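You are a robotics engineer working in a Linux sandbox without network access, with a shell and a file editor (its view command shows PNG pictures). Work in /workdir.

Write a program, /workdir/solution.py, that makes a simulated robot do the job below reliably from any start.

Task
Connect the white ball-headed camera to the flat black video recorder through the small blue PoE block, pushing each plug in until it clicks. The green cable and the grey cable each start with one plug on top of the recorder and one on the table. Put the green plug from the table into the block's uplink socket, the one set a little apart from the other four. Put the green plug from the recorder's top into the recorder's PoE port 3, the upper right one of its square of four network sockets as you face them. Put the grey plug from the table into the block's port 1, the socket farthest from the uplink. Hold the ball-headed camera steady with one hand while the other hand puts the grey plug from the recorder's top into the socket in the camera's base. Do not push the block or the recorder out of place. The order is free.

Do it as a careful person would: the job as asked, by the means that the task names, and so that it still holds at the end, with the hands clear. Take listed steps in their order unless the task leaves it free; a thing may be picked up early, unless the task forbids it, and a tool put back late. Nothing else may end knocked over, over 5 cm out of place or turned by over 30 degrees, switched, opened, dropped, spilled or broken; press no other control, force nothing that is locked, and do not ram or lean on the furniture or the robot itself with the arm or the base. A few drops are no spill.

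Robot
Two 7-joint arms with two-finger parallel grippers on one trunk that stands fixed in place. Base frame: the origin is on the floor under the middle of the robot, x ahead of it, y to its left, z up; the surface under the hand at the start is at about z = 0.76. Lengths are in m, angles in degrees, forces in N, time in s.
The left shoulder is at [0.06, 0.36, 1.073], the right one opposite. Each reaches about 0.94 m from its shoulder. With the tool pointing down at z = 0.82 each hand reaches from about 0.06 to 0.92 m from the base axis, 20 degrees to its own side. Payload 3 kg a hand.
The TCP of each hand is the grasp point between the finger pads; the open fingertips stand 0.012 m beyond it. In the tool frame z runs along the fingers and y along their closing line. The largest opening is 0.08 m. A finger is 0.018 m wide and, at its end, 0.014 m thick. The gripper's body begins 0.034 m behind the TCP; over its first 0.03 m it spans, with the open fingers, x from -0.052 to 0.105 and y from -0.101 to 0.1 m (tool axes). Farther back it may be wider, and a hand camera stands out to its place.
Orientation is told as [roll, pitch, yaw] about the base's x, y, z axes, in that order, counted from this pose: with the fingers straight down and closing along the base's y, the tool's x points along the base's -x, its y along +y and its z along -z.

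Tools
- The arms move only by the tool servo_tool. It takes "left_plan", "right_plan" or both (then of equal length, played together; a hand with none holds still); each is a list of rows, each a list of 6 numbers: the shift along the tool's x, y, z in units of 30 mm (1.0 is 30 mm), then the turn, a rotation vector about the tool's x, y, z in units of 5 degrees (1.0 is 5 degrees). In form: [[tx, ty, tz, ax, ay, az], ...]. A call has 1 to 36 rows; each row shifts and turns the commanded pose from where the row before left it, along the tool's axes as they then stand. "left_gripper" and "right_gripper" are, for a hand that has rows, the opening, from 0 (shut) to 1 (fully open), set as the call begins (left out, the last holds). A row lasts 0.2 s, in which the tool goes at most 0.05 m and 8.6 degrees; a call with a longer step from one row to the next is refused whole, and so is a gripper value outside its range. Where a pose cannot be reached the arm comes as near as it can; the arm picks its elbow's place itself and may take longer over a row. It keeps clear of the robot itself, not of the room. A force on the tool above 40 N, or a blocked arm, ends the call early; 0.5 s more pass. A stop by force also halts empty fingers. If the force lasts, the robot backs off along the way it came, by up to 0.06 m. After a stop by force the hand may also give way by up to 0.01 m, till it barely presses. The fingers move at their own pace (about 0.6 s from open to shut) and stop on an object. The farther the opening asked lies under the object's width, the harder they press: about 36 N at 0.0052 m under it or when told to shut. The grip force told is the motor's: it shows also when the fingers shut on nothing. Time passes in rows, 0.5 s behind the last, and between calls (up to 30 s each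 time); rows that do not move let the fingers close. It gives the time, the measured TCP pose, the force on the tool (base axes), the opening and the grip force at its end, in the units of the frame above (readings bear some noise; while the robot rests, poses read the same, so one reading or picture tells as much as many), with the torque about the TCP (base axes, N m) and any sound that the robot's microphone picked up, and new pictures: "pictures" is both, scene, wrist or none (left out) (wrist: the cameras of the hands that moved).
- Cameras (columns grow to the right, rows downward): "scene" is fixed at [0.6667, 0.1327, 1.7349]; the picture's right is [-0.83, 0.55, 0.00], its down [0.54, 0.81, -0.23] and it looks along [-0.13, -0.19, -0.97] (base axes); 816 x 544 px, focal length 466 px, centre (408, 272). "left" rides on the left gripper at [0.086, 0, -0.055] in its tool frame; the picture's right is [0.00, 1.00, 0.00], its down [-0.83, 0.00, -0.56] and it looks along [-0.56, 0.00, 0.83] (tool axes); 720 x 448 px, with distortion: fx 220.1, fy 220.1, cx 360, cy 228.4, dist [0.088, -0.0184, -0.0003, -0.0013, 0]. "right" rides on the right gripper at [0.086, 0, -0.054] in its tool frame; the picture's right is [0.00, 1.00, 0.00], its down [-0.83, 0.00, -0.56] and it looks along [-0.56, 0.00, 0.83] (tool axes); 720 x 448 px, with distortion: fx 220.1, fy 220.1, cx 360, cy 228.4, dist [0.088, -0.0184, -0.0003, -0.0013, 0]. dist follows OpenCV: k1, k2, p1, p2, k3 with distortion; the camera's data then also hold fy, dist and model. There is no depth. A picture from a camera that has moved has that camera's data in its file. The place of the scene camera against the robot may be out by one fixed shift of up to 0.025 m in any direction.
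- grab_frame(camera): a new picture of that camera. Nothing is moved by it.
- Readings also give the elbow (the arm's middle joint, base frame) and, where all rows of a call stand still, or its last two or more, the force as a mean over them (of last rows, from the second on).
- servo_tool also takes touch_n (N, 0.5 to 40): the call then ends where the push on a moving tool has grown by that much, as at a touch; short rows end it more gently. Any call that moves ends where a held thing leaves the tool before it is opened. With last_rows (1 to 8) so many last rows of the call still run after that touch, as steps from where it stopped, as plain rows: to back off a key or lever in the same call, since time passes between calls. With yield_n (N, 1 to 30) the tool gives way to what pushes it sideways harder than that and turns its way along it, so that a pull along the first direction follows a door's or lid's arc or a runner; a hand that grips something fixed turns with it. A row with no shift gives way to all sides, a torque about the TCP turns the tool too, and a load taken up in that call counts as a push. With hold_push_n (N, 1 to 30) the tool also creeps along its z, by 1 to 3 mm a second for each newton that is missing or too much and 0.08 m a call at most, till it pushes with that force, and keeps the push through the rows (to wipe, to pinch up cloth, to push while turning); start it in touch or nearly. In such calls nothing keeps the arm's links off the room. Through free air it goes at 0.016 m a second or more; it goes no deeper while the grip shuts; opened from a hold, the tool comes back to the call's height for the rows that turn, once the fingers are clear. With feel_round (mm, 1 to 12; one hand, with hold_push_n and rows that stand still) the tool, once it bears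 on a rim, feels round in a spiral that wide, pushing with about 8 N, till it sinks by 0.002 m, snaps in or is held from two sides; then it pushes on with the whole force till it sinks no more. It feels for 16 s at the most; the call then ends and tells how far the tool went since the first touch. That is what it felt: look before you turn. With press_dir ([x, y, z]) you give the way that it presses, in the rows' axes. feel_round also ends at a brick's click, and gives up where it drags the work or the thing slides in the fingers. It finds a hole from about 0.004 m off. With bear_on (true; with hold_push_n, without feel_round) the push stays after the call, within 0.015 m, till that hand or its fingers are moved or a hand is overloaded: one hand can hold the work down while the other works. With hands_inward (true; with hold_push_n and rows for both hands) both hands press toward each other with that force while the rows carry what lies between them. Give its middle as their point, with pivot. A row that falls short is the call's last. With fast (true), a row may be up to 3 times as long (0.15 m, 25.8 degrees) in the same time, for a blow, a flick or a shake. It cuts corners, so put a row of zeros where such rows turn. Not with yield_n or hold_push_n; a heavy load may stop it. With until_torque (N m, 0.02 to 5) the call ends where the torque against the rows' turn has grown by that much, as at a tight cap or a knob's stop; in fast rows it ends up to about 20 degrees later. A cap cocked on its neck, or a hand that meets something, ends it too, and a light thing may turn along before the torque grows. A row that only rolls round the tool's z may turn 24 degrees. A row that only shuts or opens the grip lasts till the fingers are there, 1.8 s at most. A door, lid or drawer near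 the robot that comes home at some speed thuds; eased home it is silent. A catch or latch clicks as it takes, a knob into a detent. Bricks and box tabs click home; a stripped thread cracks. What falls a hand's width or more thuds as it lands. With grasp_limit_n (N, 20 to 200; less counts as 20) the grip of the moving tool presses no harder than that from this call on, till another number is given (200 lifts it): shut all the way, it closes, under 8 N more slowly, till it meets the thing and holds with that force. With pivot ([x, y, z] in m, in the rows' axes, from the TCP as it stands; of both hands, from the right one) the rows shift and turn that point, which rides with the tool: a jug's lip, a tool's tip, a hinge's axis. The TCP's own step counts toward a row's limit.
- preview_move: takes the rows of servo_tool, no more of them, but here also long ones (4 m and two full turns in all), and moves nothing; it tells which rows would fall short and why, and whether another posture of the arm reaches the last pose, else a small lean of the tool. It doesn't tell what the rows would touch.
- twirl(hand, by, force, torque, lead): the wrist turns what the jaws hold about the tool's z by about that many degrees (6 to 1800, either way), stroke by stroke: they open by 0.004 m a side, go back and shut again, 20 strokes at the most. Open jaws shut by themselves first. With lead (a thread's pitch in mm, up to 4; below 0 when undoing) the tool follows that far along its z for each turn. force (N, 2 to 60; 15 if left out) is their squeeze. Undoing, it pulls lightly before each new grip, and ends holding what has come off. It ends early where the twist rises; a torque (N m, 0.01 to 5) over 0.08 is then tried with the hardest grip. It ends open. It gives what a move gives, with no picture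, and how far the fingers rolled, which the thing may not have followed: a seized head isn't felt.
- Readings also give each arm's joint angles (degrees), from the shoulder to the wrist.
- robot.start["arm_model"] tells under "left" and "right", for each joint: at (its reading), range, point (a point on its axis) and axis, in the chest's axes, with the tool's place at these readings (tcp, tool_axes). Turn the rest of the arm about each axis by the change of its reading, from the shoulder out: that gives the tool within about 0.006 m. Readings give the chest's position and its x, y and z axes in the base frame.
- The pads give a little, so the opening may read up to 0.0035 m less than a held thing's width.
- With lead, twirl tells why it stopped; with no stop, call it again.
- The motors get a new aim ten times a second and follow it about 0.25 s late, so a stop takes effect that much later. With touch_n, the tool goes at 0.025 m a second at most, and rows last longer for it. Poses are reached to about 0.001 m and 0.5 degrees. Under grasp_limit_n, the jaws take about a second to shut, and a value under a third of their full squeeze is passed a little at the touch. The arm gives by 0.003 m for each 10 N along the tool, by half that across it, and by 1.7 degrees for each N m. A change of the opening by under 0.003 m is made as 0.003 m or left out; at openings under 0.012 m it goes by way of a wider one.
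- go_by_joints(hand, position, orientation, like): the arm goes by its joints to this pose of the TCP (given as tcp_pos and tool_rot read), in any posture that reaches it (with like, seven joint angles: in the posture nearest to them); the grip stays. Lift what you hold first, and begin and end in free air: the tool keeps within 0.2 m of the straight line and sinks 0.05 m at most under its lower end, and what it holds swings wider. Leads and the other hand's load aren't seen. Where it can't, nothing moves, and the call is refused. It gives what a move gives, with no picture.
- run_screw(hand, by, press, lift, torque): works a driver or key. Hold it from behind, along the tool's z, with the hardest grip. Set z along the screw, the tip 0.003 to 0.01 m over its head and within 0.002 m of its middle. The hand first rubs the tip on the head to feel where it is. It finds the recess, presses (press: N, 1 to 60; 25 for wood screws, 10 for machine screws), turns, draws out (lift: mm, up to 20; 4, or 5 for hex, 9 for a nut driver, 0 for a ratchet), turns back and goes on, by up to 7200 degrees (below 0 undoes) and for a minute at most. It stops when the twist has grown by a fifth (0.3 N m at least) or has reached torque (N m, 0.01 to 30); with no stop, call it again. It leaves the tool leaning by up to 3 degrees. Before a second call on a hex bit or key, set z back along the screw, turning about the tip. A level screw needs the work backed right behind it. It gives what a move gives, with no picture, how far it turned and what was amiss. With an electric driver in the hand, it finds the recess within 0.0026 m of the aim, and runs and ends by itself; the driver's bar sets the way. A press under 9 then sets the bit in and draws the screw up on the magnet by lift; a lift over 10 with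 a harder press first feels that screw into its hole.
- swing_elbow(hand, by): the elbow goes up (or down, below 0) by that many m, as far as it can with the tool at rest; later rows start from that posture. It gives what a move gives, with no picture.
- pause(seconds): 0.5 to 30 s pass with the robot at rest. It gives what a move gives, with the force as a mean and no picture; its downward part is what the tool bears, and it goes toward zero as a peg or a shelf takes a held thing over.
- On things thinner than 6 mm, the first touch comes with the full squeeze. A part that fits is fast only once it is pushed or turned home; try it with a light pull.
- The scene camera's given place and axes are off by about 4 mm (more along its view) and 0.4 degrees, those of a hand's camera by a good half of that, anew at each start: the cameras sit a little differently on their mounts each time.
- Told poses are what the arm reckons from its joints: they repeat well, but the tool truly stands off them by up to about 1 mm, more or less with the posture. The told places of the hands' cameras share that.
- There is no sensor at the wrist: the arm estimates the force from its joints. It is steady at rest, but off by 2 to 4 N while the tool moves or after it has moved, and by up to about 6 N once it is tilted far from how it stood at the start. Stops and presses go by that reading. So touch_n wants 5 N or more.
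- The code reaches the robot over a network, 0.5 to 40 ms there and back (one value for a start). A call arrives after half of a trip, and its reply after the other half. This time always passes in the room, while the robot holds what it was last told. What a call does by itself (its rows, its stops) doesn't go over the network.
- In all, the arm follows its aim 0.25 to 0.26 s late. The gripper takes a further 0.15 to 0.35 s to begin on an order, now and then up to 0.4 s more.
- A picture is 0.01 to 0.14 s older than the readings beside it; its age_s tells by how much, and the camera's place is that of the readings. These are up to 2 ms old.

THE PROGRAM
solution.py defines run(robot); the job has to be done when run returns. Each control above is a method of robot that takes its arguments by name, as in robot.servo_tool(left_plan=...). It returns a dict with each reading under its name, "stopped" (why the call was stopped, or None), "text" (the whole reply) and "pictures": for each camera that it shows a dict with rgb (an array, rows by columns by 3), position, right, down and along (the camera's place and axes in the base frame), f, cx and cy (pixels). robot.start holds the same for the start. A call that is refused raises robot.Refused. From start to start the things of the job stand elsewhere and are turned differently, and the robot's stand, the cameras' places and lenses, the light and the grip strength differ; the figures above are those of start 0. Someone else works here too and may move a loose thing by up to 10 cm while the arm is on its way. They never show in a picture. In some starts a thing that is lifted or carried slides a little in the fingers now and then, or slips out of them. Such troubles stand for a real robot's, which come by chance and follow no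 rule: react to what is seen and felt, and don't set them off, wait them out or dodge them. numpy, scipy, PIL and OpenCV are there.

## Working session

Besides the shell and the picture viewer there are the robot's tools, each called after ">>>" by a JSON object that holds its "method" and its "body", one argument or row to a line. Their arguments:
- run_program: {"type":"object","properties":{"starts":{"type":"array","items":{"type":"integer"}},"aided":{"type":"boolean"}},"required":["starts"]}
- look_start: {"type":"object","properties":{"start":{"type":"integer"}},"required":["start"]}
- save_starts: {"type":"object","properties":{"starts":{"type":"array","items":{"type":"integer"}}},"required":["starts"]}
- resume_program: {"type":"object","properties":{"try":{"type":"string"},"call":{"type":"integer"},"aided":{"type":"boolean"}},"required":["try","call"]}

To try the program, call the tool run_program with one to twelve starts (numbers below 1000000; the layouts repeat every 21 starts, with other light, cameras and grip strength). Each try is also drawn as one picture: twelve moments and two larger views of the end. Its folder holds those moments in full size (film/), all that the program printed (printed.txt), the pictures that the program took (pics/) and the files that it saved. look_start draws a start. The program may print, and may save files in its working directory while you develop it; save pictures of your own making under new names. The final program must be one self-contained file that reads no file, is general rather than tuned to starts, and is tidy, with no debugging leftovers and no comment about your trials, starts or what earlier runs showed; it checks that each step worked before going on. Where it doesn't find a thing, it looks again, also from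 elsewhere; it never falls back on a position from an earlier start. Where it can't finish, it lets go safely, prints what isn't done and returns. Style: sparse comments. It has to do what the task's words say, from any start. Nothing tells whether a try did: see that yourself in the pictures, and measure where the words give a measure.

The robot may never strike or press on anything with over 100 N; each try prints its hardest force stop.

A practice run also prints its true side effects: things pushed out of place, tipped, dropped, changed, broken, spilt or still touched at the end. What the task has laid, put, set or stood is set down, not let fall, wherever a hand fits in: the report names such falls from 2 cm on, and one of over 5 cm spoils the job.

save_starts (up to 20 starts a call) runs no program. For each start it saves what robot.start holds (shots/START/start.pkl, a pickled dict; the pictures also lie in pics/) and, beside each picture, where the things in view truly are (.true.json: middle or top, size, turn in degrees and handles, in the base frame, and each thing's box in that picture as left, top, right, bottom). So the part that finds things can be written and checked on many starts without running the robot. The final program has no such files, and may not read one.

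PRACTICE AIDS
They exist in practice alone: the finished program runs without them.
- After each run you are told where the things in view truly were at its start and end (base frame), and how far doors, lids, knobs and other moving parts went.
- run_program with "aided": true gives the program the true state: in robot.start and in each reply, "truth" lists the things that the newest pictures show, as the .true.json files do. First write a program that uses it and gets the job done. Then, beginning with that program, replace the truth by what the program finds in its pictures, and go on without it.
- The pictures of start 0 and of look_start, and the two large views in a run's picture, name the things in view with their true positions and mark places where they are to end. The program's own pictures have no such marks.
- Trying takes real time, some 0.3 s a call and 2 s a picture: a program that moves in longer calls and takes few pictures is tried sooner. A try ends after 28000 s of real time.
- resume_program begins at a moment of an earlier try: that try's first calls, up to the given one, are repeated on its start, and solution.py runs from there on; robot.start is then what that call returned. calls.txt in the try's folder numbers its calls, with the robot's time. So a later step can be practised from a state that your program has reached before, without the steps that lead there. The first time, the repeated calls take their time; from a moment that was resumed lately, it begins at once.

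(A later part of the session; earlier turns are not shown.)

>>> {"method": "run_program", "body": {
  "starts": [14,17,0,9,4,8],
  "aided": true
}}

```text
start 14: the program ran to its end; ended at 204 s after 134 calls; force stops 0; side effects: none; picture: runs/014_start14/film.png
truly, at the start (base frame, m): second green network plug middle [0.72, 0.18, 0.765], turned -90.0 degrees; poe block uplink port middle [0.843, 0.209, 0.774], turned -90.0 degrees; first green network plug middle [0.692, -0.306, 0.813], turned -55.0 degrees; second grey network plug middle [0.69, 0.29, 0.765], turned -90.0 degrees; first poe block port middle [0.843, 0.299, 0.774], turned -90.0 degrees; turret camera middle [0.61, 0.02, 0.776], turned -90.0 degrees; first grey network plug middle [0.67, -0.18, 0.812], turned -90.0 degrees; turret camera network port middle [0.566, 0.02, 0.771], turned -90.0 degrees; recorder poe adapter lead middle [0.541, 0.367, 0.765]; first grey network plug latch middle [0.683, -0.18, 0.816], turned to -0.0 degrees (shut 0.0, open 8.0); camera adapter lead middle [0.59, 0.373, 0.771]; first green network plug latch middle [0.702, -0.298, 0.818], turned to -0.0 degrees (shut 0.0, open 8.0); turret camera head middle [0.617, 0.02, 0.817], turned to -0.0 degrees (shut 0.0, open 60.0); recorder poe power plug middle [0.5, 0.41, 0.765], turned 180.0 degrees; second grey network plug latch middle [0.704, 0.29, 0.77], turned to -0.0 degrees (shut 0.0, open 8.0); camera power plug middle [0.67, 0.39, 0.765], turned 180.0 degrees
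truly, at the end (base frame, m): second green network plug middle [0.823, 0.209, 0.773], turned -90.0 degrees; poe block uplink port middle [0.84, 0.208, 0.774], turned -90.0 degrees; first green network plug middle [0.61, -0.254, 0.79], turned -55.0 degrees; third poe port middle [0.625, -0.244, 0.791], turned -55.0 degrees; second grey network plug middle [0.823, 0.299, 0.773], turned -90.0 degrees; first poe block port middle [0.841, 0.298, 0.774], turned -90.0 degrees; turret camera middle [0.611, 0.019, 0.776], turned -90.0 degrees; first grey network plug middle [0.549, 0.02, 0.77], turned -90.0 degrees; turret camera network port middle [0.566, 0.019, 0.771], turned -90.0 degrees; recorder poe power plug middle [0.5, 0.41, 0.765], turned 180.0 degrees; recorder poe adapter middle [0.58, 0.524, 0.809], turned -90.0 degrees; recorder poe adapter lead middle [0.541, 0.367, 0.765]; camera adapter lead middle [0.59, 0.373, 0.771]; camera power plug middle [0.67, 0.39, 0.765], turned 180.0 degrees; second left outlet switch middle [0.676, 0.54, 0.801], turned to 12.0 degrees (shut -12.0, open 12.0); camera adapter middle [0.72, 0.528, 0.805], turned -90.0 degrees
truly, parts that move: first grey network plug latch turns from 0 (shut) to 8 (open) degrees: -0 at the start, -0 to -0 on the way, -0 at the end; first green network plug latch turns from 0 (shut) to 8 (open) degrees: -0 at the start, -0 to -0 on the way, -0 at the end; turret camera head turns from 0 (shut) to 60 (open) degrees: -0 at the start, -0 to 0.1 on the way, 0.1 at the end; second grey network plug latch turns from 0 (shut) to 8 (open) degrees: -0 at the start, -0 to 4 on the way, -0 at the end; second green network plug latch turns from 0 (shut) to 8 (open) degrees: -0 at the start, -0 to 3.5 on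 the way, -0 at the end; first blue network plug latch turns from 0 (shut) to 8 (open) degrees: -0 at the start, -0 to -0 on the way, -0 at the end; second blue network plug latch turns from 0 (shut) to 8 (open) degrees: -0 at the start, -0 to -0 on the way, -0 at the end; second left outlet switch turns from -12 (shut) to 12 (open) degrees: 12 at the start, 12 to 12 on the way, 12 at the end
Done: the green plug from the table in the block's uplink
Done: the grey plug from the table in the block's port 1
Done: the green plug from the recorder in its port 3
Done: the grey plug from the recorder in the camera

start 17: the program ran to its end; ended at 187 s after 123 calls; force stops 0; side effects: none; picture: runs/014_start17/film.png
truly, at the start (base frame, m): second green network plug middle [0.72, 0.18, 0.765], turned -90.0 degrees; poe block uplink port middle [0.843, 0.209, 0.774], turned -90.0 degrees; first green network plug middle [0.692, -0.306, 0.813], turned -55.0 degrees; third poe port middle [0.625, -0.244, 0.791], turned -55.0 degrees; second grey network plug middle [0.69, 0.29, 0.765], turned -90.0 degrees; first poe block port middle [0.843, 0.299, 0.774], turned -90.0 degrees; turret camera middle [0.61, 0.02, 0.776], turned -90.0 degrees; first grey network plug middle [0.67, -0.18, 0.812], turned -90.0 degrees; turret camera network port middle [0.566, 0.02, 0.771], turned -90.0 degrees; first green network plug latch middle [0.702, -0.298, 0.818], turned to -0.0 degrees (shut 0.0, open 8.0); first grey network plug latch middle [0.683, -0.18, 0.816], turned to -0.0 degrees (shut 0.0, open 8.0); green network cable middle [0.759, -0.128, 0.79]; alarm input terminal block middle [0.743, -0.443, 0.791], turned -55.0 degrees; video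 recorder middle [0.804, -0.276, 0.783], turned -55.0 degrees; recorder poe adapter lead middle [0.541, 0.367, 0.765]; alarm output terminal block middle [0.743, -0.443, 0.777], turned -55.0 degrees
truly, at the end (base frame, m): second green network plug middle [0.826, 0.209, 0.773], turned -90.0 degrees; poe block uplink port middle [0.844, 0.209, 0.774], turned -90.0 degrees; first green network plug middle [0.61, -0.254, 0.79], turned -55.0 degrees; third poe port middle [0.625, -0.244, 0.791], turned -55.0 degrees; second grey network plug middle [0.827, 0.299, 0.773], turned -90.0 degrees; first poe block port middle [0.844, 0.299, 0.774], turned -90.0 degrees; turret camera middle [0.611, 0.02, 0.776], turned -90.0 degrees; first grey network plug middle [0.549, 0.02, 0.77], turned -90.0 degrees; turret camera network port middle [0.567, 0.02, 0.771], turned -90.0 degrees; recorder poe power plug middle [0.5, 0.41, 0.765], turned 180.0 degrees; first left outlet switch middle [0.536, 0.54, 0.801], turned to 12.0 degrees (shut -12.0, open 12.0); recorder poe adapter middle [0.58, 0.524, 0.809], turned -90.0 degrees; recorder poe adapter lead middle [0.541, 0.367, 0.765]; camera adapter lead middle [0.59, 0.373, 0.771]; camera power plug middle [0.67, 0.39, 0.765], turned 180.0 degrees; second left outlet switch middle [0.676, 0.54, 0.801], turned to 12.0 degrees (shut -12.0, open 12.0)
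truly, parts that move: first green network plug latch turns from 0 (shut) to 8 (open) degrees: -0 at the start, -0 to -0 on the way, -0 at the end; first grey network plug latch turns from 0 (shut) to 8 (open) degrees: -0 at the start, -0 to -0 on the way, -0 at the end; second green network plug latch turns from 0 (shut) to 8 (open) degrees: -0 at the start, -0 to 3.4 on the way, -0 at the end; second grey network plug latch turns from 0 (shut) to 8 (open) degrees: -0 at the start, -0 to -0 on the way, -0 at the end; turret camera head turns from 0 (shut) to 60 (open) degrees: -0 at the start, -0 to 0.4 on the way, 0.1 at the end; first blue network plug latch turns from 0 (shut) to 8 (open) degrees: -0 at the start, -0 to -0 on the way, -0 at the end; second blue network plug latch turns from 0 (shut) to 8 (open) degrees: -0 at the start, -0 to -0 on the way, -0 at the end; first left outlet switch turns from -12 (shut) to 12 (open) degrees: 12 at the start, 12 to 12 on the way, 12 at the end
Done: the green plug from the table in the block's uplink
Done: the grey plug from the table in the block's port 1
Done: the green plug from the recorder in its port 3
Done: the grey plug from the recorder in the camera

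start 0: the program ran to its end; ended at 186 s after 120 calls; force stops 0; side effects: none; picture: runs/014_start0/film.png
truly, at the start (base frame, m): second green network plug middle [0.72, 0.13, 0.765], turned -90.0 degrees; poe block uplink port middle [0.843, 0.159, 0.774], turned -90.0 degrees; first green network plug middle [0.692, -0.356, 0.813], turned -55.0 degrees; third poe port middle [0.625, -0.294, 0.791], turned -55.0 degrees; second grey network plug middle [0.69, 0.24, 0.765], turned -90.0 degrees; first poe block port middle [0.843, 0.249, 0.774], turned -90.0 degrees; turret camera middle [0.616, -0.022, 0.776], turned -85.0 degrees; first grey network plug middle [0.67, -0.23, 0.812], turned -90.0 degrees; turret camera network port middle [0.572, -0.025, 0.771], turned -85.0 degrees; first grey network plug latch middle [0.684, -0.23, 0.816], turned to -0.0 degrees (shut 0.0, open 8.0); first green network plug latch middle [0.702, -0.348, 0.819], turned to -0.0 degrees (shut 0.0, open 8.0); grey network cable middle [0.56, -0.193, 0.772]; camera adapter lead middle [0.584, 0.321, 0.771]; recorder poe adapter lead middle [0.541, 0.318, 0.765]; green network cable middle [0.762, -0.18, 0.789]; recorder poe adapter middle [0.58, 0.474, 0.809], turned -90.0 degrees
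truly, at the end (base frame, m): second green network plug middle [0.825, 0.159, 0.773], turned -90.0 degrees; poe block uplink port middle [0.843, 0.159, 0.774], turned -90.0 degrees; first green network plug middle [0.611, -0.304, 0.79], turned -55.0 degrees; third poe port middle [0.625, -0.294, 0.791], turned -55.0 degrees; second grey network plug middle [0.825, 0.249, 0.773], turned -90.0 degrees; turret camera middle [0.617, -0.022, 0.776], turned -85.0 degrees; first grey network plug middle [0.555, -0.027, 0.77], turned -85.0 degrees; turret camera network port middle [0.573, -0.025, 0.771], turned -85.0 degrees; first left outlet switch middle [0.536, 0.49, 0.801], turned to 12.0 degrees (shut -12.0, open 12.0); recorder poe adapter middle [0.58, 0.474, 0.809], turned -90.0 degrees; recorder poe power plug middle [0.5, 0.36, 0.765], turned 180.0 degrees; recorder poe adapter lead middle [0.541, 0.318, 0.765]; camera adapter lead middle [0.584, 0.321, 0.771]; camera power plug middle [0.67, 0.34, 0.765], turned 180.0 degrees; alarm input terminal block middle [0.743, -0.493, 0.791], turned -55.0 degrees; grey network cable middle [0.549, -0.098, 0.769]
truly, parts that move: first grey network plug latch turns from 0 (shut) to 8 (open) degrees: -0 at the start, -0 to -0 on the way, -0 at the end; first green network plug latch turns from 0 (shut) to 8 (open) degrees: -0 at the start, -0 to -0 on the way, -0 at the end; second grey network plug latch turns from 0 (shut) to 8 (open) degrees: -0 at the start, -0 to 3.6 on the way, -0 at the end; second green network plug latch turns from 0 (shut) to 8 (open) degrees: -0 at the start, -0 to -0 on the way, -0 at the end; turret camera head turns from 0 (shut) to 60 (open) degrees: -0 at the start, -0.3 to -0 on the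 way, -0.3 at the end; first blue network plug latch turns from 0 (shut) to 8 (open) degrees: -0 at the start, -0 to -0 on the way, -0 at the end; second blue network plug latch turns from 0 (shut) to 8 (open) degrees: -0 at the start, -0 to -0 on the way, -0 at the end; recorder power switch turns from -12 (shut) to 12 (open) degrees: -12 at the start, -12 to -12 on the way, -12 at the end
Done: the green plug from the table in the block's uplink
Done: the grey plug from the table in the block's port 1
Done: the green plug from the recorder in its port 3
Done: the grey plug from the recorder in the camera

start 9: the program ran to its end; ended at 173 s after 109 calls; force stops 0; side effects: none; picture: runs/014_start9/film.png
truly, at the start (base frame, m): second green network plug middle [0.77, 0.18, 0.765], turned -90.0 degrees; poe block uplink port middle [0.893, 0.209, 0.774], turned -90.0 degrees; first green network plug middle [0.742, -0.306, 0.813], turned -55.0 degrees; second grey network plug middle [0.74, 0.29, 0.765], turned -90.0 degrees; first poe block port middle [0.893, 0.299, 0.774], turned -90.0 degrees; turret camera middle [0.66, 0.02, 0.776], turned -90.0 degrees; first grey network plug middle [0.72, -0.18, 0.812], turned -90.0 degrees; turret camera network port middle [0.616, 0.02, 0.771], turned -90.0 degrees; recorder poe adapter lead middle [0.591, 0.367, 0.765]; camera adapter lead middle [0.64, 0.373, 0.771]; turret camera head middle [0.667, 0.02, 0.817], turned to -0.0 degrees (shut 0.0, open 60.0); recorder poe power plug middle [0.55, 0.41, 0.765], turned 180.0 degrees; first grey network plug latch middle [0.733, -0.18, 0.816], turned to -0.0 degrees (shut 0.0, open 8.0); camera power plug middle [0.72, 0.39, 0.765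], turned 180.0 degrees; grey network cable middle [0.67, 0.0, 0.768]; recorder poe adapter middle [0.63, 0.524, 0.809], turned -90.0 degrees
truly, at the end (base frame, m): second green network plug middle [0.878, 0.209, 0.773], turned -90.0 degrees; first green network plug middle [0.66, -0.254, 0.79], turned -55.0 degrees; third poe port middle [0.675, -0.244, 0.791], turned -55.0 degrees; second grey network plug middle [0.878, 0.299, 0.773], turned -90.0 degrees; turret camera middle [0.659, 0.02, 0.776], turned -90.0 degrees; first grey network plug middle [0.597, 0.02, 0.77], turned -90.0 degrees; turret camera network port middle [0.615, 0.02, 0.771], turned -90.0 degrees; recorder poe power plug middle [0.55, 0.41, 0.765], turned 180.0 degrees; first left outlet switch middle [0.586, 0.54, 0.801], turned to 12.0 degrees (shut -12.0, open 12.0); recorder poe adapter middle [0.63, 0.524, 0.809], turned -90.0 degrees; recorder poe adapter lead middle [0.591, 0.367, 0.765]; camera adapter lead middle [0.64, 0.373, 0.771]; camera power plug middle [0.72, 0.39, 0.765], turned 180.0 degrees; second left outlet switch middle [0.726, 0.54, 0.801], turned to 12.0 degrees (shut -12.0, open 12.0); camera adapter middle [0.77, 0.528, 0.805], turned -90.0 degrees; alarm input terminal block middle [0.793, -0.443, 0.791], turned -55.0 degrees
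truly, parts that move: turret camera head turns from 0 (shut) to 60 (open) degrees: -0 at the start, -0.2 to -0 on the way, -0.1 at the end; first grey network plug latch turns from 0 (shut) to 8 (open) degrees: -0 at the start, -0 to -0 on the way, -0 at the end; first green network plug latch turns from 0 (shut) to 8 (open) degrees: -0 at the start, -0 to -0 on the way, -0 at the end; second grey network plug latch turns from 0 (shut) to 8 (open) degrees: -0 at the start, -0 to 0.1 on the way, -0 at the end; second green network plug latch turns from 0 (shut) to 8 (open) degrees: -0 at the start, -0 to 3 on the way, -0 at the end; first blue network plug latch turns from 0 (shut) to 8 (open) degrees: -0 at the start, -0 to -0 on the way, -0 at the end; second blue network plug latch turns from 0 (shut) to 8 (open) degrees: -0 at the start, -0 to -0 on the way, -0 at the end; second left outlet switch turns from -12 (shut) to 12 (open) degrees: 12 at the start, 12 to 12 on the way, 12 at the end
Done: the green plug from the table in the block's uplink
Done: the grey plug from the table in the block's port 1
Done: the green plug from the recorder in its port 3
Done: the grey plug from the recorder in the camera

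start 4: the program crashed; ended at 296 s after 201 calls; force stops 0; side effects: none; picture: runs/014_start4/film.png
truly, at the start (base frame, m): second green network plug middle [0.82, 0.18, 0.765], turned -90.0 degrees; poe block uplink port middle [0.943, 0.209, 0.774], turned -90.0 degrees; first green network plug middle [0.792, -0.306, 0.813], turned -55.0 degrees; third poe port middle [0.725, -0.244, 0.791], turned -55.0 degrees; second grey network plug middle [0.79, 0.29, 0.765], turned -90.0 degrees; first poe block port middle [0.943, 0.299, 0.774], turned -90.0 degrees; turret camera middle [0.71, 0.02, 0.776], turned -90.0 degrees; first grey network plug middle [0.77, -0.18, 0.812], turned -90.0 degrees; turret camera network port middle [0.666, 0.02, 0.771], turned -90.0 degrees; first grey network plug latch middle [0.784, -0.18, 0.816], turned to -0.0 degrees (shut 0.0, open 8.0); recorder poe adapter lead middle [0.641, 0.368, 0.765]; recorder poe power plug middle [0.6, 0.41, 0.765], turned 180.0 degrees; camera adapter lead middle [0.69, 0.373, 0.771]; first green network plug latch middle [0.802, -0.298, 0.818], turned to -0.0 degrees (shut 0.0, open 8.0); turret camera head middle [0.717, 0.02, 0.817], turned to -0.0 degrees (shut 0.0, open 60.0); grey network cable middle [0.72, 0.0, 0.768]
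truly, at the end (base frame, m): second green network plug middle [0.818, 0.184, 0.765], turned -86.0 degrees; poe block uplink port middle [0.944, 0.209, 0.774], turned -90.0 degrees; first green network plug middle [0.711, -0.254, 0.79], turned -55.0 degrees; second grey network plug middle [0.79, 0.29, 0.765], turned -92.0 degrees; turret camera middle [0.71, 0.02, 0.776], turned -90.0 degrees; first grey network plug middle [0.767, -0.179, 0.812], turned -124.0 degrees; first grey network plug latch middle [0.778, -0.186, 0.817], turned to -0.0 degrees (shut 0.0, open 8.0); first green network plug latch middle [0.721, -0.247, 0.795], turned to -0.0 degrees (shut 0.0, open 8.0); green network cable middle [0.827, -0.113, 0.789]; turret camera head middle [0.717, 0.02, 0.817], turned to -0.0 degrees (shut 0.0, open 60.0); grey network cable middle [0.722, 0.002, 0.768]; video recorder middle [0.904, -0.276, 0.783], turned -55.0 degrees; second blue network plug latch middle [0.911, 0.07, 0.77], turned to -0.0 degrees (shut 0.0, open 8.0); second green network plug latch middle [0.831, 0.185, 0.77], turned to -0.0 degrees (shut 0.0, open 8.0); second blue network plug middle [0.925, 0.07, 0.765], turned 90.0 degrees; first blue network plug latch middle [0.911, 0.15, 0.77], turned to -0.0 degrees (shut 0.0, open 8.0)
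truly, parts that move: first grey network plug latch turns from 0 (shut) to 8 (open) degrees: -0 at the start, -0 to -0 on the way, -0 at the end; first green network plug latch turns from 0 (shut) to 8 (open) degrees: -0 at the start, -0 to -0 on the way, -0 at the end; turret camera head turns from 0 (shut) to 60 (open) degrees: -0 at the start, -0 to -0 on the way, -0 at the end; second grey network plug latch turns from 0 (shut) to 8 (open) degrees: -0 at the start, -0 to -0 on the way, -0 at the end; second green network plug latch turns from 0 (shut) to 8 (open) degrees: -0 at the start, -0 to -0 on the way, -0 at the end; first blue network plug latch turns from 0 (shut) to 8 (open) degrees: -0 at the start, -0 to -0 on the way, -0 at the end; second blue network plug latch turns from 0 (shut) to 8 (open) degrees: -0 at the start, -0 to -0 on the way, -0 at the end; first left outlet switch turns from -12 (shut) to 12 (open) degrees: 12 at the start, 12 to 12 on the way, 12 at the end
Trouble with the green plug from the table in the block's uplink: the plug is not to be made out in the fingers.
Trouble with the grey plug from the table in the block's port 1: the plug did not go in.
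Trouble with the grey plug from the recorder in the camera: the right hand was stopped on its way.
Traceback (most recent call last):
  File "solution.py", line 1001, in run
    Job(robot).run()
    ~~~~~~~~~~~~~~^^
  File "solution.py", line 981, in run
    ready = self.survey(links)
  File "solution.py", line 804, in survey
    arm.travel(tool((x, y * arm.side, z), 0, -8), 0.95, grip=1, rest=2)
    ~~~~~~~~~~^^^^^^^^^^^^^^^^^^^^^^^^^^^^^^^^^^^^^^^^^^^^^^^^^^^^^^^^^
  File "solution.py", line 715, in travel
    self.move(at_least(self.aim, height), at_least(goal, height), goal, **options)
    ~~~~~~~~~^^^^^^^^^^^^^^^^^^^^^^^^^^^^^^^^^^^^^^^^^^^^^^^^^^^^^^^^^^^^^^^^^^^^^
  File "solution.py", line 712, in move
    raise Trouble(f"the {self.hand} hand was stopped on its way")
<run_path>.Trouble: the left hand was stopped on its way

start 8: the program ran to its end; ended at 240 s after 122 calls; force stops 2, the hardest at 60 N; side effects: turret camera was pushed out of place; turret head was changed; picture: runs/014_start8/film.png
truly, at the start (base frame, m): second green network plug middle [0.72, 0.13, 0.765], turned -90.0 degrees; poe block uplink port middle [0.843, 0.159, 0.774], turned -90.0 degrees; first green network plug middle [0.692, -0.356, 0.813], turned -55.0 degrees; third poe port middle [0.625, -0.294, 0.791], turned -55.0 degrees; second grey network plug middle [0.69, 0.24, 0.765], turned -90.0 degrees; first poe block port middle [0.843, 0.249, 0.774], turned -90.0 degrees; turret camera middle [0.625, -0.01, 0.776], turned -163.0 degrees; first grey network plug middle [0.67, -0.23, 0.812], turned -90.0 degrees; turret camera network port middle [0.612, 0.033, 0.771], turned -163.0 degrees; first grey network plug latch middle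 [0.683, -0.23, 0.816], turned to -0.0 degrees (shut 0.0, open 8.0); first green network plug latch middle [0.702, -0.348, 0.819], turned to -0.0 degrees (shut 0.0, open 8.0); grey network cable middle [0.556, -0.192, 0.769]; camera adapter lead middle [0.582, 0.327, 0.771]; second grey network plug latch middle [0.704, 0.24, 0.77], turned to -0.0 degrees (shut 0.0, open 8.0); camera power plug middle [0.67, 0.34, 0.765], turned 180.0 degrees; green network cable middle [0.762, -0.181, 0.789]
truly, at the end (base frame, m): second green network plug middle [0.826, 0.159, 0.773], turned -90.0 degrees; poe block uplink port middle [0.844, 0.159, 0.774], turned -90.0 degrees; first green network plug middle [0.61, -0.304, 0.79], turned -55.0 degrees; third poe port middle [0.625, -0.294, 0.791], turned -55.0 degrees; second grey network plug middle [0.826, 0.249, 0.773], turned -90.0 degrees; first poe block port middle [0.844, 0.249, 0.774], turned -90.0 degrees; turret camera middle [0.603, 0.27, 0.776], turned 168.0 degrees; first grey network plug middle [0.667, -0.237, 0.818], turned 153.0 degrees; first left outlet switch middle [0.536, 0.49, 0.801], turned to 12.0 degrees (shut -12.0, open 12.0); recorder poe adapter middle [0.58, 0.474, 0.809], turned -90.0 degrees; recorder poe power plug middle [0.5, 0.36, 0.765], turned 180.0 degrees; recorder poe adapter lead middle [0.532, 0.326, 0.765]; camera adapter lead middle [0.571, 0.333, 0.77]; turret camera head middle [0.601, 0.263, 0.817], turned to 14.0 degrees (shut 0.0, open 60.0); second left outlet switch middle [0.676, 0.49, 0.801], turned to 12.0 degrees (shut -12.0, open 12.0); first grey network plug latch middle [0.661, -0.249, 0.818], turned to -0.0 degrees (shut 0.0, open 8.0)
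truly, parts that move: first grey network plug latch turns from 0 (shut) to 8 (open) degrees: -0 at the start, -0 to -0 on the way, -0 at the end; first green network plug latch turns from 0 (shut) to 8 (open) degrees: -0 at the start, -0 to -0 on the way, -0 at the end; second grey network plug latch turns from 0 (shut) to 8 (open) degrees: -0 at the start, -0 to -0 on the way, -0 at the end; second green network plug latch turns from 0 (shut) to 8 (open) degrees: -0 at the start, -0 to -0 on the way, -0 at the end; turret camera head turns from 0 (shut) to 60 (open) degrees: -0 at the start, -0 to 14.2 on the way, 14 at the end; first blue network plug latch turns from 0 (shut) to 8 (open) degrees: -0 at the start, -0 to -0 on the way, -0 at the end; second blue network plug latch turns from 0 (shut) to 8 (open) degrees: -0 at the start, -0 to -0 on the way, -0 at the end; shut-down key slides from 0 (shut) to 2 (open) mm: -0 at the start, -0 to -0 on the way, -0 at the end
Trouble with the grey plug from the recorder in the camera: the left hand was stopped on its way.
Trouble with the grey plug from the recorder in the camera: the plug is no longer where it was.
Trouble with the grey plug from the recorder in the camera: the left hand was stopped on its way.
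Trouble with the grey plug from the recorder in the camera: no hand reaches both the plug and its socket.
Trouble with the grey plug from the recorder in the camera: no hand reaches both the plug and its socket.
Done: the green plug from the table in the block's uplink
Done: the grey plug from the table in the block's port 1
Done: the green plug from the recorder in its port 3
NOT done: the grey plug from the recorder in the camera
```

```bash
cd /workdir
for s in 14 17 0 9; do echo == $s; grep -E "^(connect|PUSH|centre|again|TROUBLE)" runs/014_start$s/log.txt | cut -c1-130 | sed 's/connect the//' | awk '/^again/{next} {print}' ; done | head -110
```

```text
== 14
 green plug from the table in the block's uplink left 14
centre [0.57 0.19] 0.83
PUSH 4 nose [ 4. -0.55 -1.38] reached 3.1 lag 0.0 shoved 0.9 F [-1.81 -1.49 0.8 ] 0
PUSH 8 nose [ 8.3 -0.67 -1.38] reached 6.7 lag 0.6 shoved 1.6 F [-2.61 -2.09 -0.6 ] 0
PUSH 14 nose [15.5 -0.59 -1.67] reached 10.8 lag 0.1 shoved 4.7 F [-2.9 -1.19 -2.1 ] 0
PUSH 15 nose [19.8 -0.22 -1.37] reached 11.5 lag -0.1 shoved 8.3 F [-1.4 0. -2.6] 0
PUSH 16 nose [24.52 0.51 -0.82] reached 12.7 lag -0.2 shoved 11.8 F [-3.1 1.31 -0.6 ] 1
 grey plug from the table in the block's port 1 left 14
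centre [0.08 0.06] 1.0
PUSH 4 nose [ 4.3 -0.04 -0.96] reached 4.2 lag -0.3 shoved 0.1 F [-0.79 0.61 0.5 ] 0
PUSH 8 nose [ 8.39 -0.34 -1.36] reached 7.6 lag -0.3 shoved 0.7 F [-2.39 1.13 -0.2 ] 0
PUSH 14 nose [15.1 -0.03 -1.46] reached 10.0 lag -0.4 shoved 5.1 F [-2.68 1.93 -0.2 ] 0
PUSH 15 nose [19.98 0.21 -1.12] reached 10.1 lag 0.1 shoved 9.8 F [-1.48 1.72 -2.8 ] 0
PUSH 16 nose [25.59 -0.31 -1.37] reached 11.1 lag 0.2 shoved 14.5 F [-1.4 0.02 -1.9 ] 0
centre [0.21 0.03] 1.0
PUSH 4 nose [ 4.17 -0.15 -0.34] reached 4.0 lag -0.2 shoved 0.1 F [-1.14 -0.88 -1.1 ] 0
PUSH 8 nose [ 8.07 -0.02 -0.84] reached 8.0 lag 0.1 shoved 0.0 F [-2.32 0.14 -1.3 ] 0
PUSH 14 nose [13.94 0.3 -0.99] reached 10.5 lag 0.1 shoved 3.4 F [-2.5 1.33 -1. ] 0
PUSH 15 nose [18.69 -0.83 -0.74] reached 11.9 lag -0.3 shoved 6.8 F [-3.49 -0.24 -1.5 ] 1
 green plug from the recorder in its port 3 right 14
centre [-0.05 -0.02] 1.0
PUSH 4 nose [ 4.53 0.46 -1.15] reached 4.5 lag -0.5 shoved 0.0 F [-1.5 -0.05 -1. ] 0
PUSH 8 nose [ 8.1 0.14 -1.75] reached 8.1 lag -0.1 shoved 0.0 F [-1.85 -0.53 -0.3 ] 0
PUSH 14 nose [13.69 0.09 -1.8 ] reached 13.7 lag 0.3 shoved 0.0 F [-5.46 -0.8 -2.1 ] 1
 grey plug from the recorder in the camera right 20
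centre [-0.03 0.04] 1.0
PUSH 4 nose [ 4.07 0.72 -1.08] reached 4.1 lag -0.1 shoved 0.0 F [-0.7 -0.2 0.5] 0
PUSH 8 nose [ 7.57 0.22 -0.97] reached 7.6 lag 0.4 shoved 0.0 F [-1.3 -0.2 -1.4] 0
PUSH 14 nose [13.49 0.53 -1.1 ] reached 13.5 lag 0.5 shoved 0.0 F [-3. 0.4 -0.51] 1
== 17
 green plug from the table in the block's uplink left 14
centre [0.17 0.27] 0.86
PUSH 4 nose [ 2.89 0.12 -1.57] reached 1.0 lag 1.1 shoved 1.9 F [-3.6 -0.7 -0.01] 0
centre [0.26 0.16] 1.0
PUSH 4 nose [ 3.54 0.31 -1.23] reached 4.3 lag 0.5 shoved 0 F [-1.64 -2.47 -0.8 ] 0
PUSH 8 nose [ 7.74 0.24 -1.73] reached 8.1 lag 0.3 shoved 0 F [-0.14 -2.2 -0.7 ] 0
PUSH 14 nose [13.64 0.04 -1.63] reached 10.5 lag 0.4 shoved 3.1 F [ 0.19 -0.6 -2.3 ] 0
PUSH 15 nose [17.73 -0.42 -1.23] reached 11.8 lag 0.4 shoved 5.9 F [-0.45 -2.89 -2.7 ] 0
PUSH 16 nose [21.18 0.17 -1.12] reached 13.2 lag 0.7 shoved 8.0 F [-1.12 -1.18 -1.5 ] 1
 grey plug from the table in the block's port 1 left 14
centre [-0.15 0.07] 1.0
PUSH 4 nose [ 3.51 0.23 -0.86] reached 3.5 lag 0.5 shoved 0 F [-0.3 -0.5 -1.3] 0
PUSH 8 nose [ 7.81 0.63 -1.35] reached 8.3 lag 0.2 shoved 0 F [ 0.4 0.3 -1.6] 0
PUSH 14 nose [14.06 0.12 -0.79] reached 11.8 lag -0.1 shoved 2.3 F [ 1.5 -0.7 0.1] 1
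 green plug from the recorder in its port 3 right 14
centre [ 0.12 -0.13] 1.0
PUSH 4 nose [ 3.92 -0.17 -1.07] reached 3.9 lag 0.1 shoved 0.0 F [-1.71 0.34 0.6 ] 0
PUSH 8 nose [ 8.32 0.48 -1.17] reached 8.3 lag -0.3 shoved 0.0 F [-0.8 -1.15 -0.1 ] 0
PUSH 14 nose [13.07 0.1 -1.22] reached 13.1 lag 0.9 shoved 0.0 F [-2.28 -0.11 1.5 ] 1
 grey plug from the recorder in the camera right 20
centre [0.33 0.41] 1.0
PUSH 4 nose [ 4.33 0.42 -1.03] reached 4.3 lag -0.3 shoved 0.0 F [-0.3 0.7 0.5] 0
PUSH 8 nose [ 7.61 0.73 -1.38] reached 7.6 lag 0.4 shoved 0.0 F [ 0. -0.4 -1.2] 0
PUSH 14 nose [13.29 0.43 -1.51] reached 13.3 lag 0.7 shoved 0.0 F [-3.49 -0.51 -1.91] 1
== 0
 green plug from the table in the block's uplink left 14
centre [0.1 0.11] 1.0
PUSH 4 nose [ 4.06 0.32 -0.77] reached 4.2 lag -0.1 shoved 0 F [-0.2 0.8 0.8] 0
PUSH 8 nose [ 7.66 -0.09 -1.27] reached 7.7 lag 0.3 shoved 0 F [-1.2 0.41 0.4 ] 0
PUSH 14 nose [14.01 -0.17 -0.91] reached 12.4 lag -0.0 shoved 1.6 F [-1.8 0.41 0.2 ] 1
 grey plug from the table in the block's port 1 left 14
centre [-0.06 0.11] 1.0
PUSH 4 nose [ 4.48 -0.03 -1.25] reached 4.3 lag -0.5 shoved 0.1 F [-1.11 -0.58 0.9 ] 0
PUSH 8 nose [ 7.68 0.23 -1.46] reached 7.6 lag 0.5 shoved 0.1 F [-1.01 -0.79 -0.6 ] 0
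PUSH 14 nose [13.79 0.69 -1.76] reached 11.9 lag 0.3 shoved 1.9 F [-1.47 2.02 0.1 ] 0
PUSH 15 nose [17.41 -0.69 -1.26] reached 12.5 lag -0.5 shoved 4.9 F [-0.41 -0.89 0.4 ] 1
 green plug from the recorder in its port 3 right 14
centre [-0.15 -0.19] 1.0
PUSH 4 nose [ 1.64 -0.83 -1.73] reached 1.6 lag 2.4 shoved 0.0 F [-7.69 -0.36 1.49] 0
centre [ 0.16 -0.24] 1.0
PUSH 4 nose [ 4.31 -0.23 -0.91] reached 4.3 lag -0.3 shoved 0.0 F [-2.15 0.76 -1.5 ] 0
PUSH 8 nose [ 7.76 0.16 -1. ] reached 7.8 lag 0.2 shoved 0.0 F [-3.08 -0.06 -2. ] 0
PUSH 14 nose [13.17 0.09 -1.09] reached 13.2 lag 0.8 shoved 0.0 F [-5.56 0.57 -2.11] 1
 grey plug from the recorder in the camera right 20
centre [-0.06 -0.22] 1.0
PUSH 4 nose [ 3.61 -0.21 -0.97] reached 3.6 lag 0.4 shoved 0.0 F [-0.67 0.36 -1.2 ] 0
PUSH 8 nose [ 7.53 -0.14 -1.07] reached 7.5 lag 0.5 shoved 0.0 F [-1.12 -0.21 -1.5 ] 0
PUSH 14 nose [13.77 -0.17 -1.11] reached 13.8 lag 0.2 shoved 0.0 F [-3.74 -0.39 -2.7 ] 1
== 9
 green plug from the table in the block's uplink left 14
centre [0.19 0.04] 1.0
PUSH 4 nose [ 3.61 -0.01 -0.66] reached 2.7 lag 0.4 shoved 0.9 F [-0.7 0.4 2.1] 0
PUSH 8 nose [ 8.51 -0.02 -1.16] reached 8.6 lag 0.4 shoved 0 F [-0.2 0.6 1.5] 0
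PUSH 14 nose [13.81 -0.42 -1.36] reached 12.4 lag 0.2 shoved 1.4 F [-0.8 -2.2 1.1] 0
PUSH 15 nose [15.72 -0.02 -1.31] reached 13.4 lag 0.7 shoved 2.3 F [-2.7 -1. 1.1] 1
 grey plug from the table in the block's port 1 left 14
centre [-0.07 0.06] 0.83
PUSH 4 nose [ 3.26 0.07 -1.05] reached 3.0 lag 0.7 shoved 0.3 F [ 0.1 -1.1 3.3] 0
PUSH 8 nose [ 7.94 0.06 -1.1 ] reached 7.9 lag 0.3 shoved 0.0 F [-1.4 -1.5 2.4] 0
PUSH 14 nose [13.67 0.49 -0.75] reached 11.1 lag 0.4 shoved 2.6 F [-4. -0.79 2.9 ] 1
 green plug from the recorder in its port 3 right 14
centre [0.2 0.02] 1.0
PUSH 4 nose [ 4.47 0.45 -1.2 ] reached 4.5 lag -0.5 shoved 0.0 F [-2.45 -2.06 0.3 ] 0
PUSH 8 nose [ 9.02 0.28 -1.6 ] reached 9.0 lag -1.0 shoved 0.0 F [-3.19 -1.9 0.7 ] 0
PUSH 14 nose [14.38 0.35 -1.8 ] reached 14.4 lag -0.4 shoved 0.0 F [-2.29 -2.18 -1.9 ] 1
 grey plug from the recorder in the camera right 20
centre [-0. -0.36] 1.0
PUSH 4 nose [ 4.65 0.56 -0.93] reached 4.7 lag -0.7 shoved 0.0 F [-1.99 -1.21 -1.51] 0
PUSH 8 nose [ 8.75 0.52 -1.22] reached 8.8 lag -0.8 shoved 0.0 F [-1.69 -0.9 -1.71] 0
PUSH 14 nose [14.97 0.18 -1.24] reached 15.0 lag -1.0 shoved 0.0 F [-1.09 -0.5 -2. ] 1
```

```bash
cd /workdir; grep -v "^plug" runs/014_start8/log.txt | sed -n '/connect the grey plug from the recorder/,$p' | cut -c1-260 | head -42
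```

```text
connect the grey plug from the recorder in the camera left 21
go right 106.1 [ 450. -420. 1000. 0. -0. 0.] err [-0.1 0.1 0.2] 0.3 F [-0.6 -0.3 -0.4] 0.0237 0.0    
go left 112.9 [ 660.73 -230.37 872.86 0.63 21. 0. ] err [ 0.07 0.47 -0.46] 0.3 F [1.3 0.1 0.8] 0.0475 0.0    
PIC 27 left [('first grey plug', [670, -230, 812], 0, 88)]
pick [ 670.52 -229.63 811.73 0.01 -0. -0. ] 0.82 grey
go left 114.6 [ 662.31 -229.63 836.66 0.01 21. -0. ] err [ 0.19 0.33 -0.06] 0.3 F [0.7 1.1 0.2] 0.0315 0.0    
PIC 28 left [('first grey plug', [670, -230, 812], 0, 88)]
again [ 0.7 0.44 0.14 -0.1 0. 0. ] 0.76 grey
go left 116.4 [ 662.31 -229.63 822.66 0.01 21. -0. ] err [ 0.19 0.33 -0.16] 0.3 F [1.1 0.5 1.4] 0.0315 0.1    
go left 118.1 [ 662.29 -229.63 822.68 0.05 21. -0.06] err [ 0.21 0.33 -0.28] 0.3 F [1.2 0.8 1.3] 0.0125 29.3    
PIC 29 left [('third poe port', [625, -294, 791], 35, 90), ('first grey plug', [670, -230, 812], 0, 89)]
held [ 0.15 0.17 -1.22 0.05 4.01 -0. ] nose [0.09 0.19 0.35] 0.75 1.0
go left 124.3 [591.24 98.59 819.72 -72.75 16.79 0.02] err [-0.14 -2.29 40.18] 1.7 F [-1.9 -1. 4.2] 0.0125 29.3 stopped in row 28 (left hand): the force on the tool passed its limit at 43 N (the readings are from after the stop); the commanded pose is now the m
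TROUBLE the left hand was stopped on its way
go left 129.7 [ 662.93 -229.63 847.32 0.01 16.8 -0. ] err [ 1.57 0.53 -0.92] 0.3 F [1.1 0.2 0.5] 0.0125 28.9    ['stops so far: 1, the hardest at 43 N']
go left 132.4 [ 662.93 -229.63 824.32 0.01 16.8 -0. ] err [ 0.57 0.63 -1.02] 0.2 F [0.2 0.9 1.9] 0.0125 28.9    ['stops so far: 1, the hardest at 43 N']
go left 134.3 [ 662.93 -229.6 824.36 0.05 16.8 -0.03] err [ 1.77 1.5 -0.96] 0.2 F [0.1 0.4 0.9] 0.0235 0.1    ['stops so far: 1, the hardest at 43 N']
go left 135.8 [ 662.93 -229.6 874.36 0.05 16.8 -0.03] err [ 2.07 0.7 -1.86] 0.2 F [ 1. -0.1 0.7] 0.0235 0.0    ['stops so far: 1, the hardest at 43 N']
go left 140.7 [ 620. 210. 1000. 0. -8. 0.] err [ 1.4 0.5 -2.2] 0.5 F [ 0.1 -0.8 0. ] 0.0798 0.0    ['stops so far: 1, the hardest at 43 N']
go right 145.0 [ 620. -210. 1000. 0. -8. 0.] err [ 0.3 -0.2 -0.7] 0.3 F [-0.8 -1.3 -0.5] 0.0795 0.0    ['stops so far: 1, the hardest at 43 N']
PIC 30 left 
PIC 31 right 
find PoE block [873.86 202.95 759.55 -0.16 0. 0. ] 0.86
find recorder [ 808.05 -321.94 758.44 34.89 -0. -0. ] 0.65
find camera [609.52 115.6 760.13 -91.5 -0. -0. ] 0.81
connect the grey plug from the recorder in the camera left 20
go right 153.5 [ 450. -420. 1000. 0. -0. 0.] err [0.2 0.4 0.3] 0.3 F [-0.1 -1.6 -1.8] 0.0795 0.1    ['stops so far: 1, the hardest at 43 N']
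go left 158.9 [ 669.6 -233.96 872.82 -66.83 20. 0. ] err [ 2. -0.04 -2.02] 0.4 F [ 0.5 0.1 -1.1] 0.0478 0.0    ['stops so far: 1, the hardest at 43 N']
PIC 32 left [('first grey plug', [673, -243, 818], -57, 69)]
pick [ 668.19 -243.1 811.81 -42.69 -0. 0. ] 0.45 None
TROUBLE the plug is no longer where it was
go left 160.8 [ 669.58 -234.01 872.85 -66.87 19.97 0.01] err [ 2.12 0.01 -1.85] 0.4 F [ 0.3 0. -1. ] 0.0238 0.1    ['stops so far: 1, the hardest at 43 N']
go left 162.3 [ 669.58 -234.01 922.85 -66.87 19.97 0.01] err [ 2.62 0.81 -1.95] 0.4 F [ 1.8 0.8 -1.6] 0.0238 0.0    ['stops so far: 1, the hardest at 43 N']
go left 166.8 [ 620. 210. 1000. 0. -8. 0.] err [ 1.1 0.4 -2.9] 0.4 F [ 0.2 -0.1 0.7] 0.0795 0.3    ['stops so far: 1, the hardest at 43 N']
go right 170.1 [ 620. -210. 1000. 0. -8. 0.] err [ 0.7 0.5 -0.8] 0.1 F [-0.7 -1.5 -1. ] 0.0795 0.0    ['stops so far: 1, the hardest at 43 N']
PIC 33 left 
PIC 34 right 
find PoE block [873.75 202.84 759.48 -0.14 0. 0. ] 0.87
find recorder [ 807.59 -322.19 758.48 34.99 -0. -0. ] 0.65
find camera [609.3 115.62 760.27 -91.18 -0. -0. ] 0.8
connect the grey plug from the recorder in the camera left 20
go right 178.7 [ 450. -420. 1000. 0. -0. 0.] err [0.2 0.4 0.1] 0.1 F [ 0.8 0.9 -2.1] 0.0795 0.0    ['stops so far: 1, the hardest at 43 N']
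```

```bash
cd /workdir; grep -v "^plug" runs/014_start4/log.txt | cut -c1-200 | sed 's/\[.stops so far.*//' | awk '/^connect|^TROUBLE|^PUSH|^held|^centre|^track|^grip|SHORT|^PIC.*plug/' | cut -c1-170 | head -90; tail -12 runs/014_start4/log.txt | cut -c1-420
```

```text
connect the green plug from the table in the block's uplink left 28
PIC 3 left [('second green plug', [820, 180, 765], 0, 91)]
PIC 4 left [('second green plug', [820, 180, 765], 0, 91)]
PIC 5 left [('second green plug', [820, 180, 765], 0, 91)]
held [ 0.26 -0.1 -2.29 -0.01 6.39 0. ] nose [ 0.12 -0.11 0.21] 0.8 1.0
PIC 6 left [('second green plug', [889, 184, 813], 0, 85), ('first blue plug', [925, 150, 765], 180, 90)]
held [-0.02 0. 0.07 0. -0.04 0. ] nose [-0.02 0.01 0.05] 0.79 1.0
PIC 7 left [('second green plug', [889, 234, 813], 0, 85)]
held [-0. -0.06 -0.08 -0.01 0.28 -0. ] nose [-0. -0.07 0.03] 0.78 1.0
track PoE block [934.57 209.24 774.28 0.12 0.01 -0.03] 0.92 2
grip 21.27332405114875 5.457136240612015 0.2651747484952779
PIC 8 left [('second green plug', [901, 208, 776], 0, 85), ('poe block uplink port', [943, 209, 774], 0, 90), ('first blue plug', [925, 150, 765], 180, 90)]
held [-0.02 -0.01 0.01 0.01 -0.02 0. ] nose [-0.02 -0.01 0.01] 0.78 1.0
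track PoE block [934.72 209.2 774.24 0.13 -0.01 -0.04] 0.94 3
centre [-0.15 -0.05] 0.8
grip 21.272119927660587 5.4716613644457315 0.24793944699331993
PIC 9 left [('second green plug', [917, 208, 775], 0, 85), ('poe block uplink port', [944, 209, 774], 1, 90), ('first blue plug', [925, 150, 765], 180, 90)]
PUSH 4 nose [ 4.53 -0.5 -0.62] reached 2.8 lag -0.5 shoved 1.7 F [-3.5 0.81 0.8 ] 0
PIC 10 left [('second green plug', [919, 208, 775], 0, 85), ('poe block uplink port', [945, 208, 774], 1, 90), ('first blue plug', [925, 150, 765], 180, 90)]
PUSH 8 nose [ 6.81 -0.51 -0.88] reached 5.8 lag 2.9 shoved 1.0 F [-1.5 1. -0.4] 0
PIC 11 left [('second green plug', [889, 182, 813], 1, 85), ('poe block uplink port', [943, 209, 774], 0, 90), ('first blue plug', [925, 150, 765], 180, 90)]
held [-0.02 -0.01 0.05 -0. -0.23 -0. ] nose [-0.02 -0.01 -0.04] 0.78 1.0
PIC 12 left [('second green plug', [889, 233, 813], 1, 85), ('poe block uplink port', [943, 209, 774], 0, 90)]
held [-0. 0.02 -0.11 0.01 0.37 -0. ] nose [-0. 0.03 0.04] 0.77 0.82
track PoE block [935.07 209.05 774.07 0.49 0. -0.01] 0.92 2
grip 21.14636937770901 5.504155970208905 0.3331788519677914
PIC 13 left [('second green plug', [898, 209, 776], 0, 85), ('poe block uplink port', [943, 209, 774], 0, 90), ('first blue plug', [925, 150, 765], 180, 90)]
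held [ 0.15 0.08 1.19 0.05 -3.23 0. ] nose [ 0.11 0.09 -0.08] 0.79 0.67
TROUBLE the plug is not to be made out in the fingers
connect the grey plug from the table in the block's port 1 left 23
PIC 16 left [('second grey plug', [790, 290, 765], 0, 89)]
PIC 17 left [('second grey plug', [790, 290, 765], 0, 89)]
PIC 18 left [('second grey plug', [790, 290, 765], 0, 89)]
held [ 0.22 -0.09 -2.04 -0.01 4.12 0. ] nose [ 0.16 -0.09 -0.42] 0.8 0.91
PIC 19 left [('second grey plug', [887, 274, 813], 0, 85)]
held [-0. 0.02 -0. 0.01 0.3 -0. ] nose [-0. 0.02 0.11] 0.74 1.0
PIC 20 left [('second grey plug', [886, 324, 813], 1, 85)]
held [-0. -0.03 -0.05 -0.01 0.1 0. ] nose [-0. -0.04 -0.01] 0.78 1.0
track PoE block [934.31 299.44 774.63 0.42 -0.01 0.12] 0.97 2
grip 18.470481026109926 1.4735578613968447 0.12956556289260915
PIC 21 left [('second grey plug', [897, 299, 777], 0, 84), ('first poe block port', [943, 299, 774], 0, 90)]
held [-0. 0.06 -0.07 0.02 0.42 -0. ] nose [-0. 0.07 0.1 ] 0.76 0.91
track PoE block [935. 299.2 774.19 0.19 -0.06 0.07] 0.92 3
centre [-0.25 -0.22] 0.83
grip 17.99855410902619 1.5173310876431274 0.31459519001096786
PIC 22 left [('second grey plug', [914, 299, 776], 0, 84), ('first poe block port', [943, 299, 774], 0, 90)]
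PUSH 4 nose [ 1.17 0.25 -0.15] reached 0.7 lag 2.8 shoved 0.4 F [-1.5 0.11 0.7 ] 0
PIC 23 left [('second grey plug', [889, 274, 813], 0, 84)]
held [-0. -0.05 0.06 -0.01 -0.57 0. ] nose [-0. -0.06 -0.17] 0.75 1.0
PIC 24 left [('second grey plug', [888, 324, 814], 0, 84)]
held [-0. 0.03 0.01 0. 0.13 0. ] nose [-0. 0.03 0.06] 0.78 1.0
track PoE block [935.06 299.36 774.06 0.11 0.01 0.01] 0.94 2
grip 18.50383497558407 1.4725589402079902 0.13145513229555725
PIC 25 left [('second grey plug', [898, 299, 776], 0, 84), ('first poe block port', [943, 299, 774], 0, 90)]
held [-0. 0.11 -0.03 0.03 0.28 -0. ] nose [-0. 0.12 0.08] 0.76 0.82
track PoE block [934.92 299.37 774.13 0.26 0.01 0.04] 0.96 3
centre [-0.17 -0.04] 0.83
grip 18.22371375939225 1.501108694618232 0.24058189723984158
PIC 26 left [('second grey plug', [913, 299, 775], 0, 84), ('first poe block port', [943, 299, 774], 0, 90)]
PUSH 4 nose [ 1.03 0.95 -0.24] reached 0.6 lag 3.0 shoved 0.4 F [-2.5 0.11 0.3 ] 0
PIC 27 left [('second grey plug', [888, 274, 813], 0, 84)]
held [-0. -0.17 0.03 -0.04 -0.45 0. ] nose [-0. -0.18 -0.14] 0.74 1.0
PIC 28 left [('second grey plug', [889, 324, 813], 0, 85)]
held [-0. 0.05 -0.03 0.01 0.19 0. ] nose [-0. 0.06 0.04] 0.78 1.0
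track PoE block [934.98 299.25 774.03 0.19 0.02 0.04] 0.95 2
grip 18.49711197193173 1.4746892943924474 0.16560810760046957
PIC 29 left [('second grey plug', [898, 299, 776], 0, 85), ('first poe block port', [943, 299, 774], 0, 90)]
held [-0. 0.06 -0.03 0.02 0.43 -0. ] nose [-0. 0.06 0.14] 0.76 0.91
track PoE block [934.47 299.39 774.35 0.42 -0.01 0.09] 0.97 3
centre [-0.05 0.09] 1.0
grip 18.04122614991613 1.5186607835669332 0.3135754080917097
PIC 30 left [('second grey plug', [913, 299, 776], 0, 84), ('first poe block port', [943, 299, 774], 0, 90)]
PUSH 4 nose [ 0.83 0.47 -0.17] reached 0.8 lag 3.2 shoved 0.1 F [-3.2 0.12 0.4 ] 0
PIC 31 left [('second grey plug', [887, 274, 814], 0, 84)]
held [-0.01 -0.07 0.13 -0.01 -0.88 -0. ] nose [-0.01 -0.08 -0.21] 0.74 1.0
PIC 32 left [('second grey plug', [887, 325, 813], 0, 85)]
held [-0. -0.04 -0.06 -0. 0.4 -0. ] nose [-0. -0.04 0.1 ] 0.78 1.0
track PoE block [934.83 299.62 774.16 0.09 -0. 0.01] 0.94 2
grip 18.532849029304014 1.4762078514877537 0.10643057080928983
PIC 33 left [('second grey plug', [898, 299, 776], 0, 85), ('first poe block port', [943, 299, 774], 0, 90)]
held [-0. 0.06 -0.09 0.02 0.43 -0. ] nose [-0. 0.06 0.08] 0.76 0.91
track PoE block [934.79 299.69 774.25 0.25 -0. 0.06] 0.97 3
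centre [-0.03 -0. ] 1.0
grip 18.10246399765928 1.5208749850097094 0.3141960501042602
PIC 34 left [('second grey plug', [913, 298, 776], 0, 84), ('first poe block port', [944, 299, 774], 0, 90)]
PUSH 4 nose [ 0.79 -0.96 0.1 ] reached 0.4 lag 3.2 shoved 0.4 F [-2.8 0.31 0.7 ] 0
PIC 35 left [('second grey plug', [888, 275, 814], 0, 84)]
held [-0. -0.05 0.09 -0.01 -0.63 0. ] nose [-0. -0.05 -0.16] 0.75 1.0
PIC 36 left [('second grey plug', [888, 325, 813], 0, 85)]
held [-0. 0.01 0.01 0. 0.27 0. ] nose [-0. 0.02 0.11] 0.78 1.0
PIC 63 right [('first grey plug', [614, -5, 810], 0, 88), ('camera port', [666, 20, 771], 0, 90)]
held [-0. 0.09 0.07 0.02 -0.21 -0. ] nose [-0. 0.1 -0.01] 0.78 1.0
go right 278.2 [605.23 45.04 819.73 0.27 19.72 -0.1 ] err [ -0.03 -36.64 0.37] 0.3 F [1.6 0.6 0.3] 0.0123 39.3   SHORT 
TROUBLE the right hand was stopped on its way
go left 279.8 [ 726.1 20.55 818.6 -179.61 13.99 0.03] err [ 0.9 0.05 -0.3 ] 0.2 F [-1. 0.9 1.4] 0.08 0.0    
go left 281.3 [ 740.6 20.69 876.82 -179.61 13.99 0.03] err [ 0.6 0.31 -0.22] 0.3 F [0.1 0. 0.5] 0.08 0.2    
go left 282.2 [ 770.6 240.87 930. -179.61 13.99 0.03] err [ -31.9 -218.97 -9.8 ] 0.5 F [-0.1 0.1 0.9] 0.08 0.1   SHORT 
go right 286.7 [ 761.59 -179.49 846.74 -0.19 19.5 -0. ] err [0.91 0.49 0.16] 0.3 F [0. 0.8 0.2] 0.0123 40.1    
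go right 289.2 [ 761.59 -179.49 823.74 -0.19 19.5 -0. ] err [1.21 0.49 0.76] 0.3 F [0.1 0.9 0.6] 0.0123 40.3    
go right 290.7 [ 761.6 -179.52 823.79 -0.22 19.5 0.04] err [1.2 0.52 0.61] 0.3 F [0.1 0.9 0.5] 0.0244 0.0    
go right 292.2 [ 761.6 -179.52 873.79 -0.22 19.5 0.04] err [0.8 0.12 0.11] 0.3 F [ 0. -0.8 -1. ] 0.0244 0.1    
go left 295.7 [ 620. 210. 1000. 0. -8. 0.] err [ 117.8 -189.9 -57.5] 176.9 F [-0.6 0.8 -0.3] 0.08 0.0   SHORT 
```

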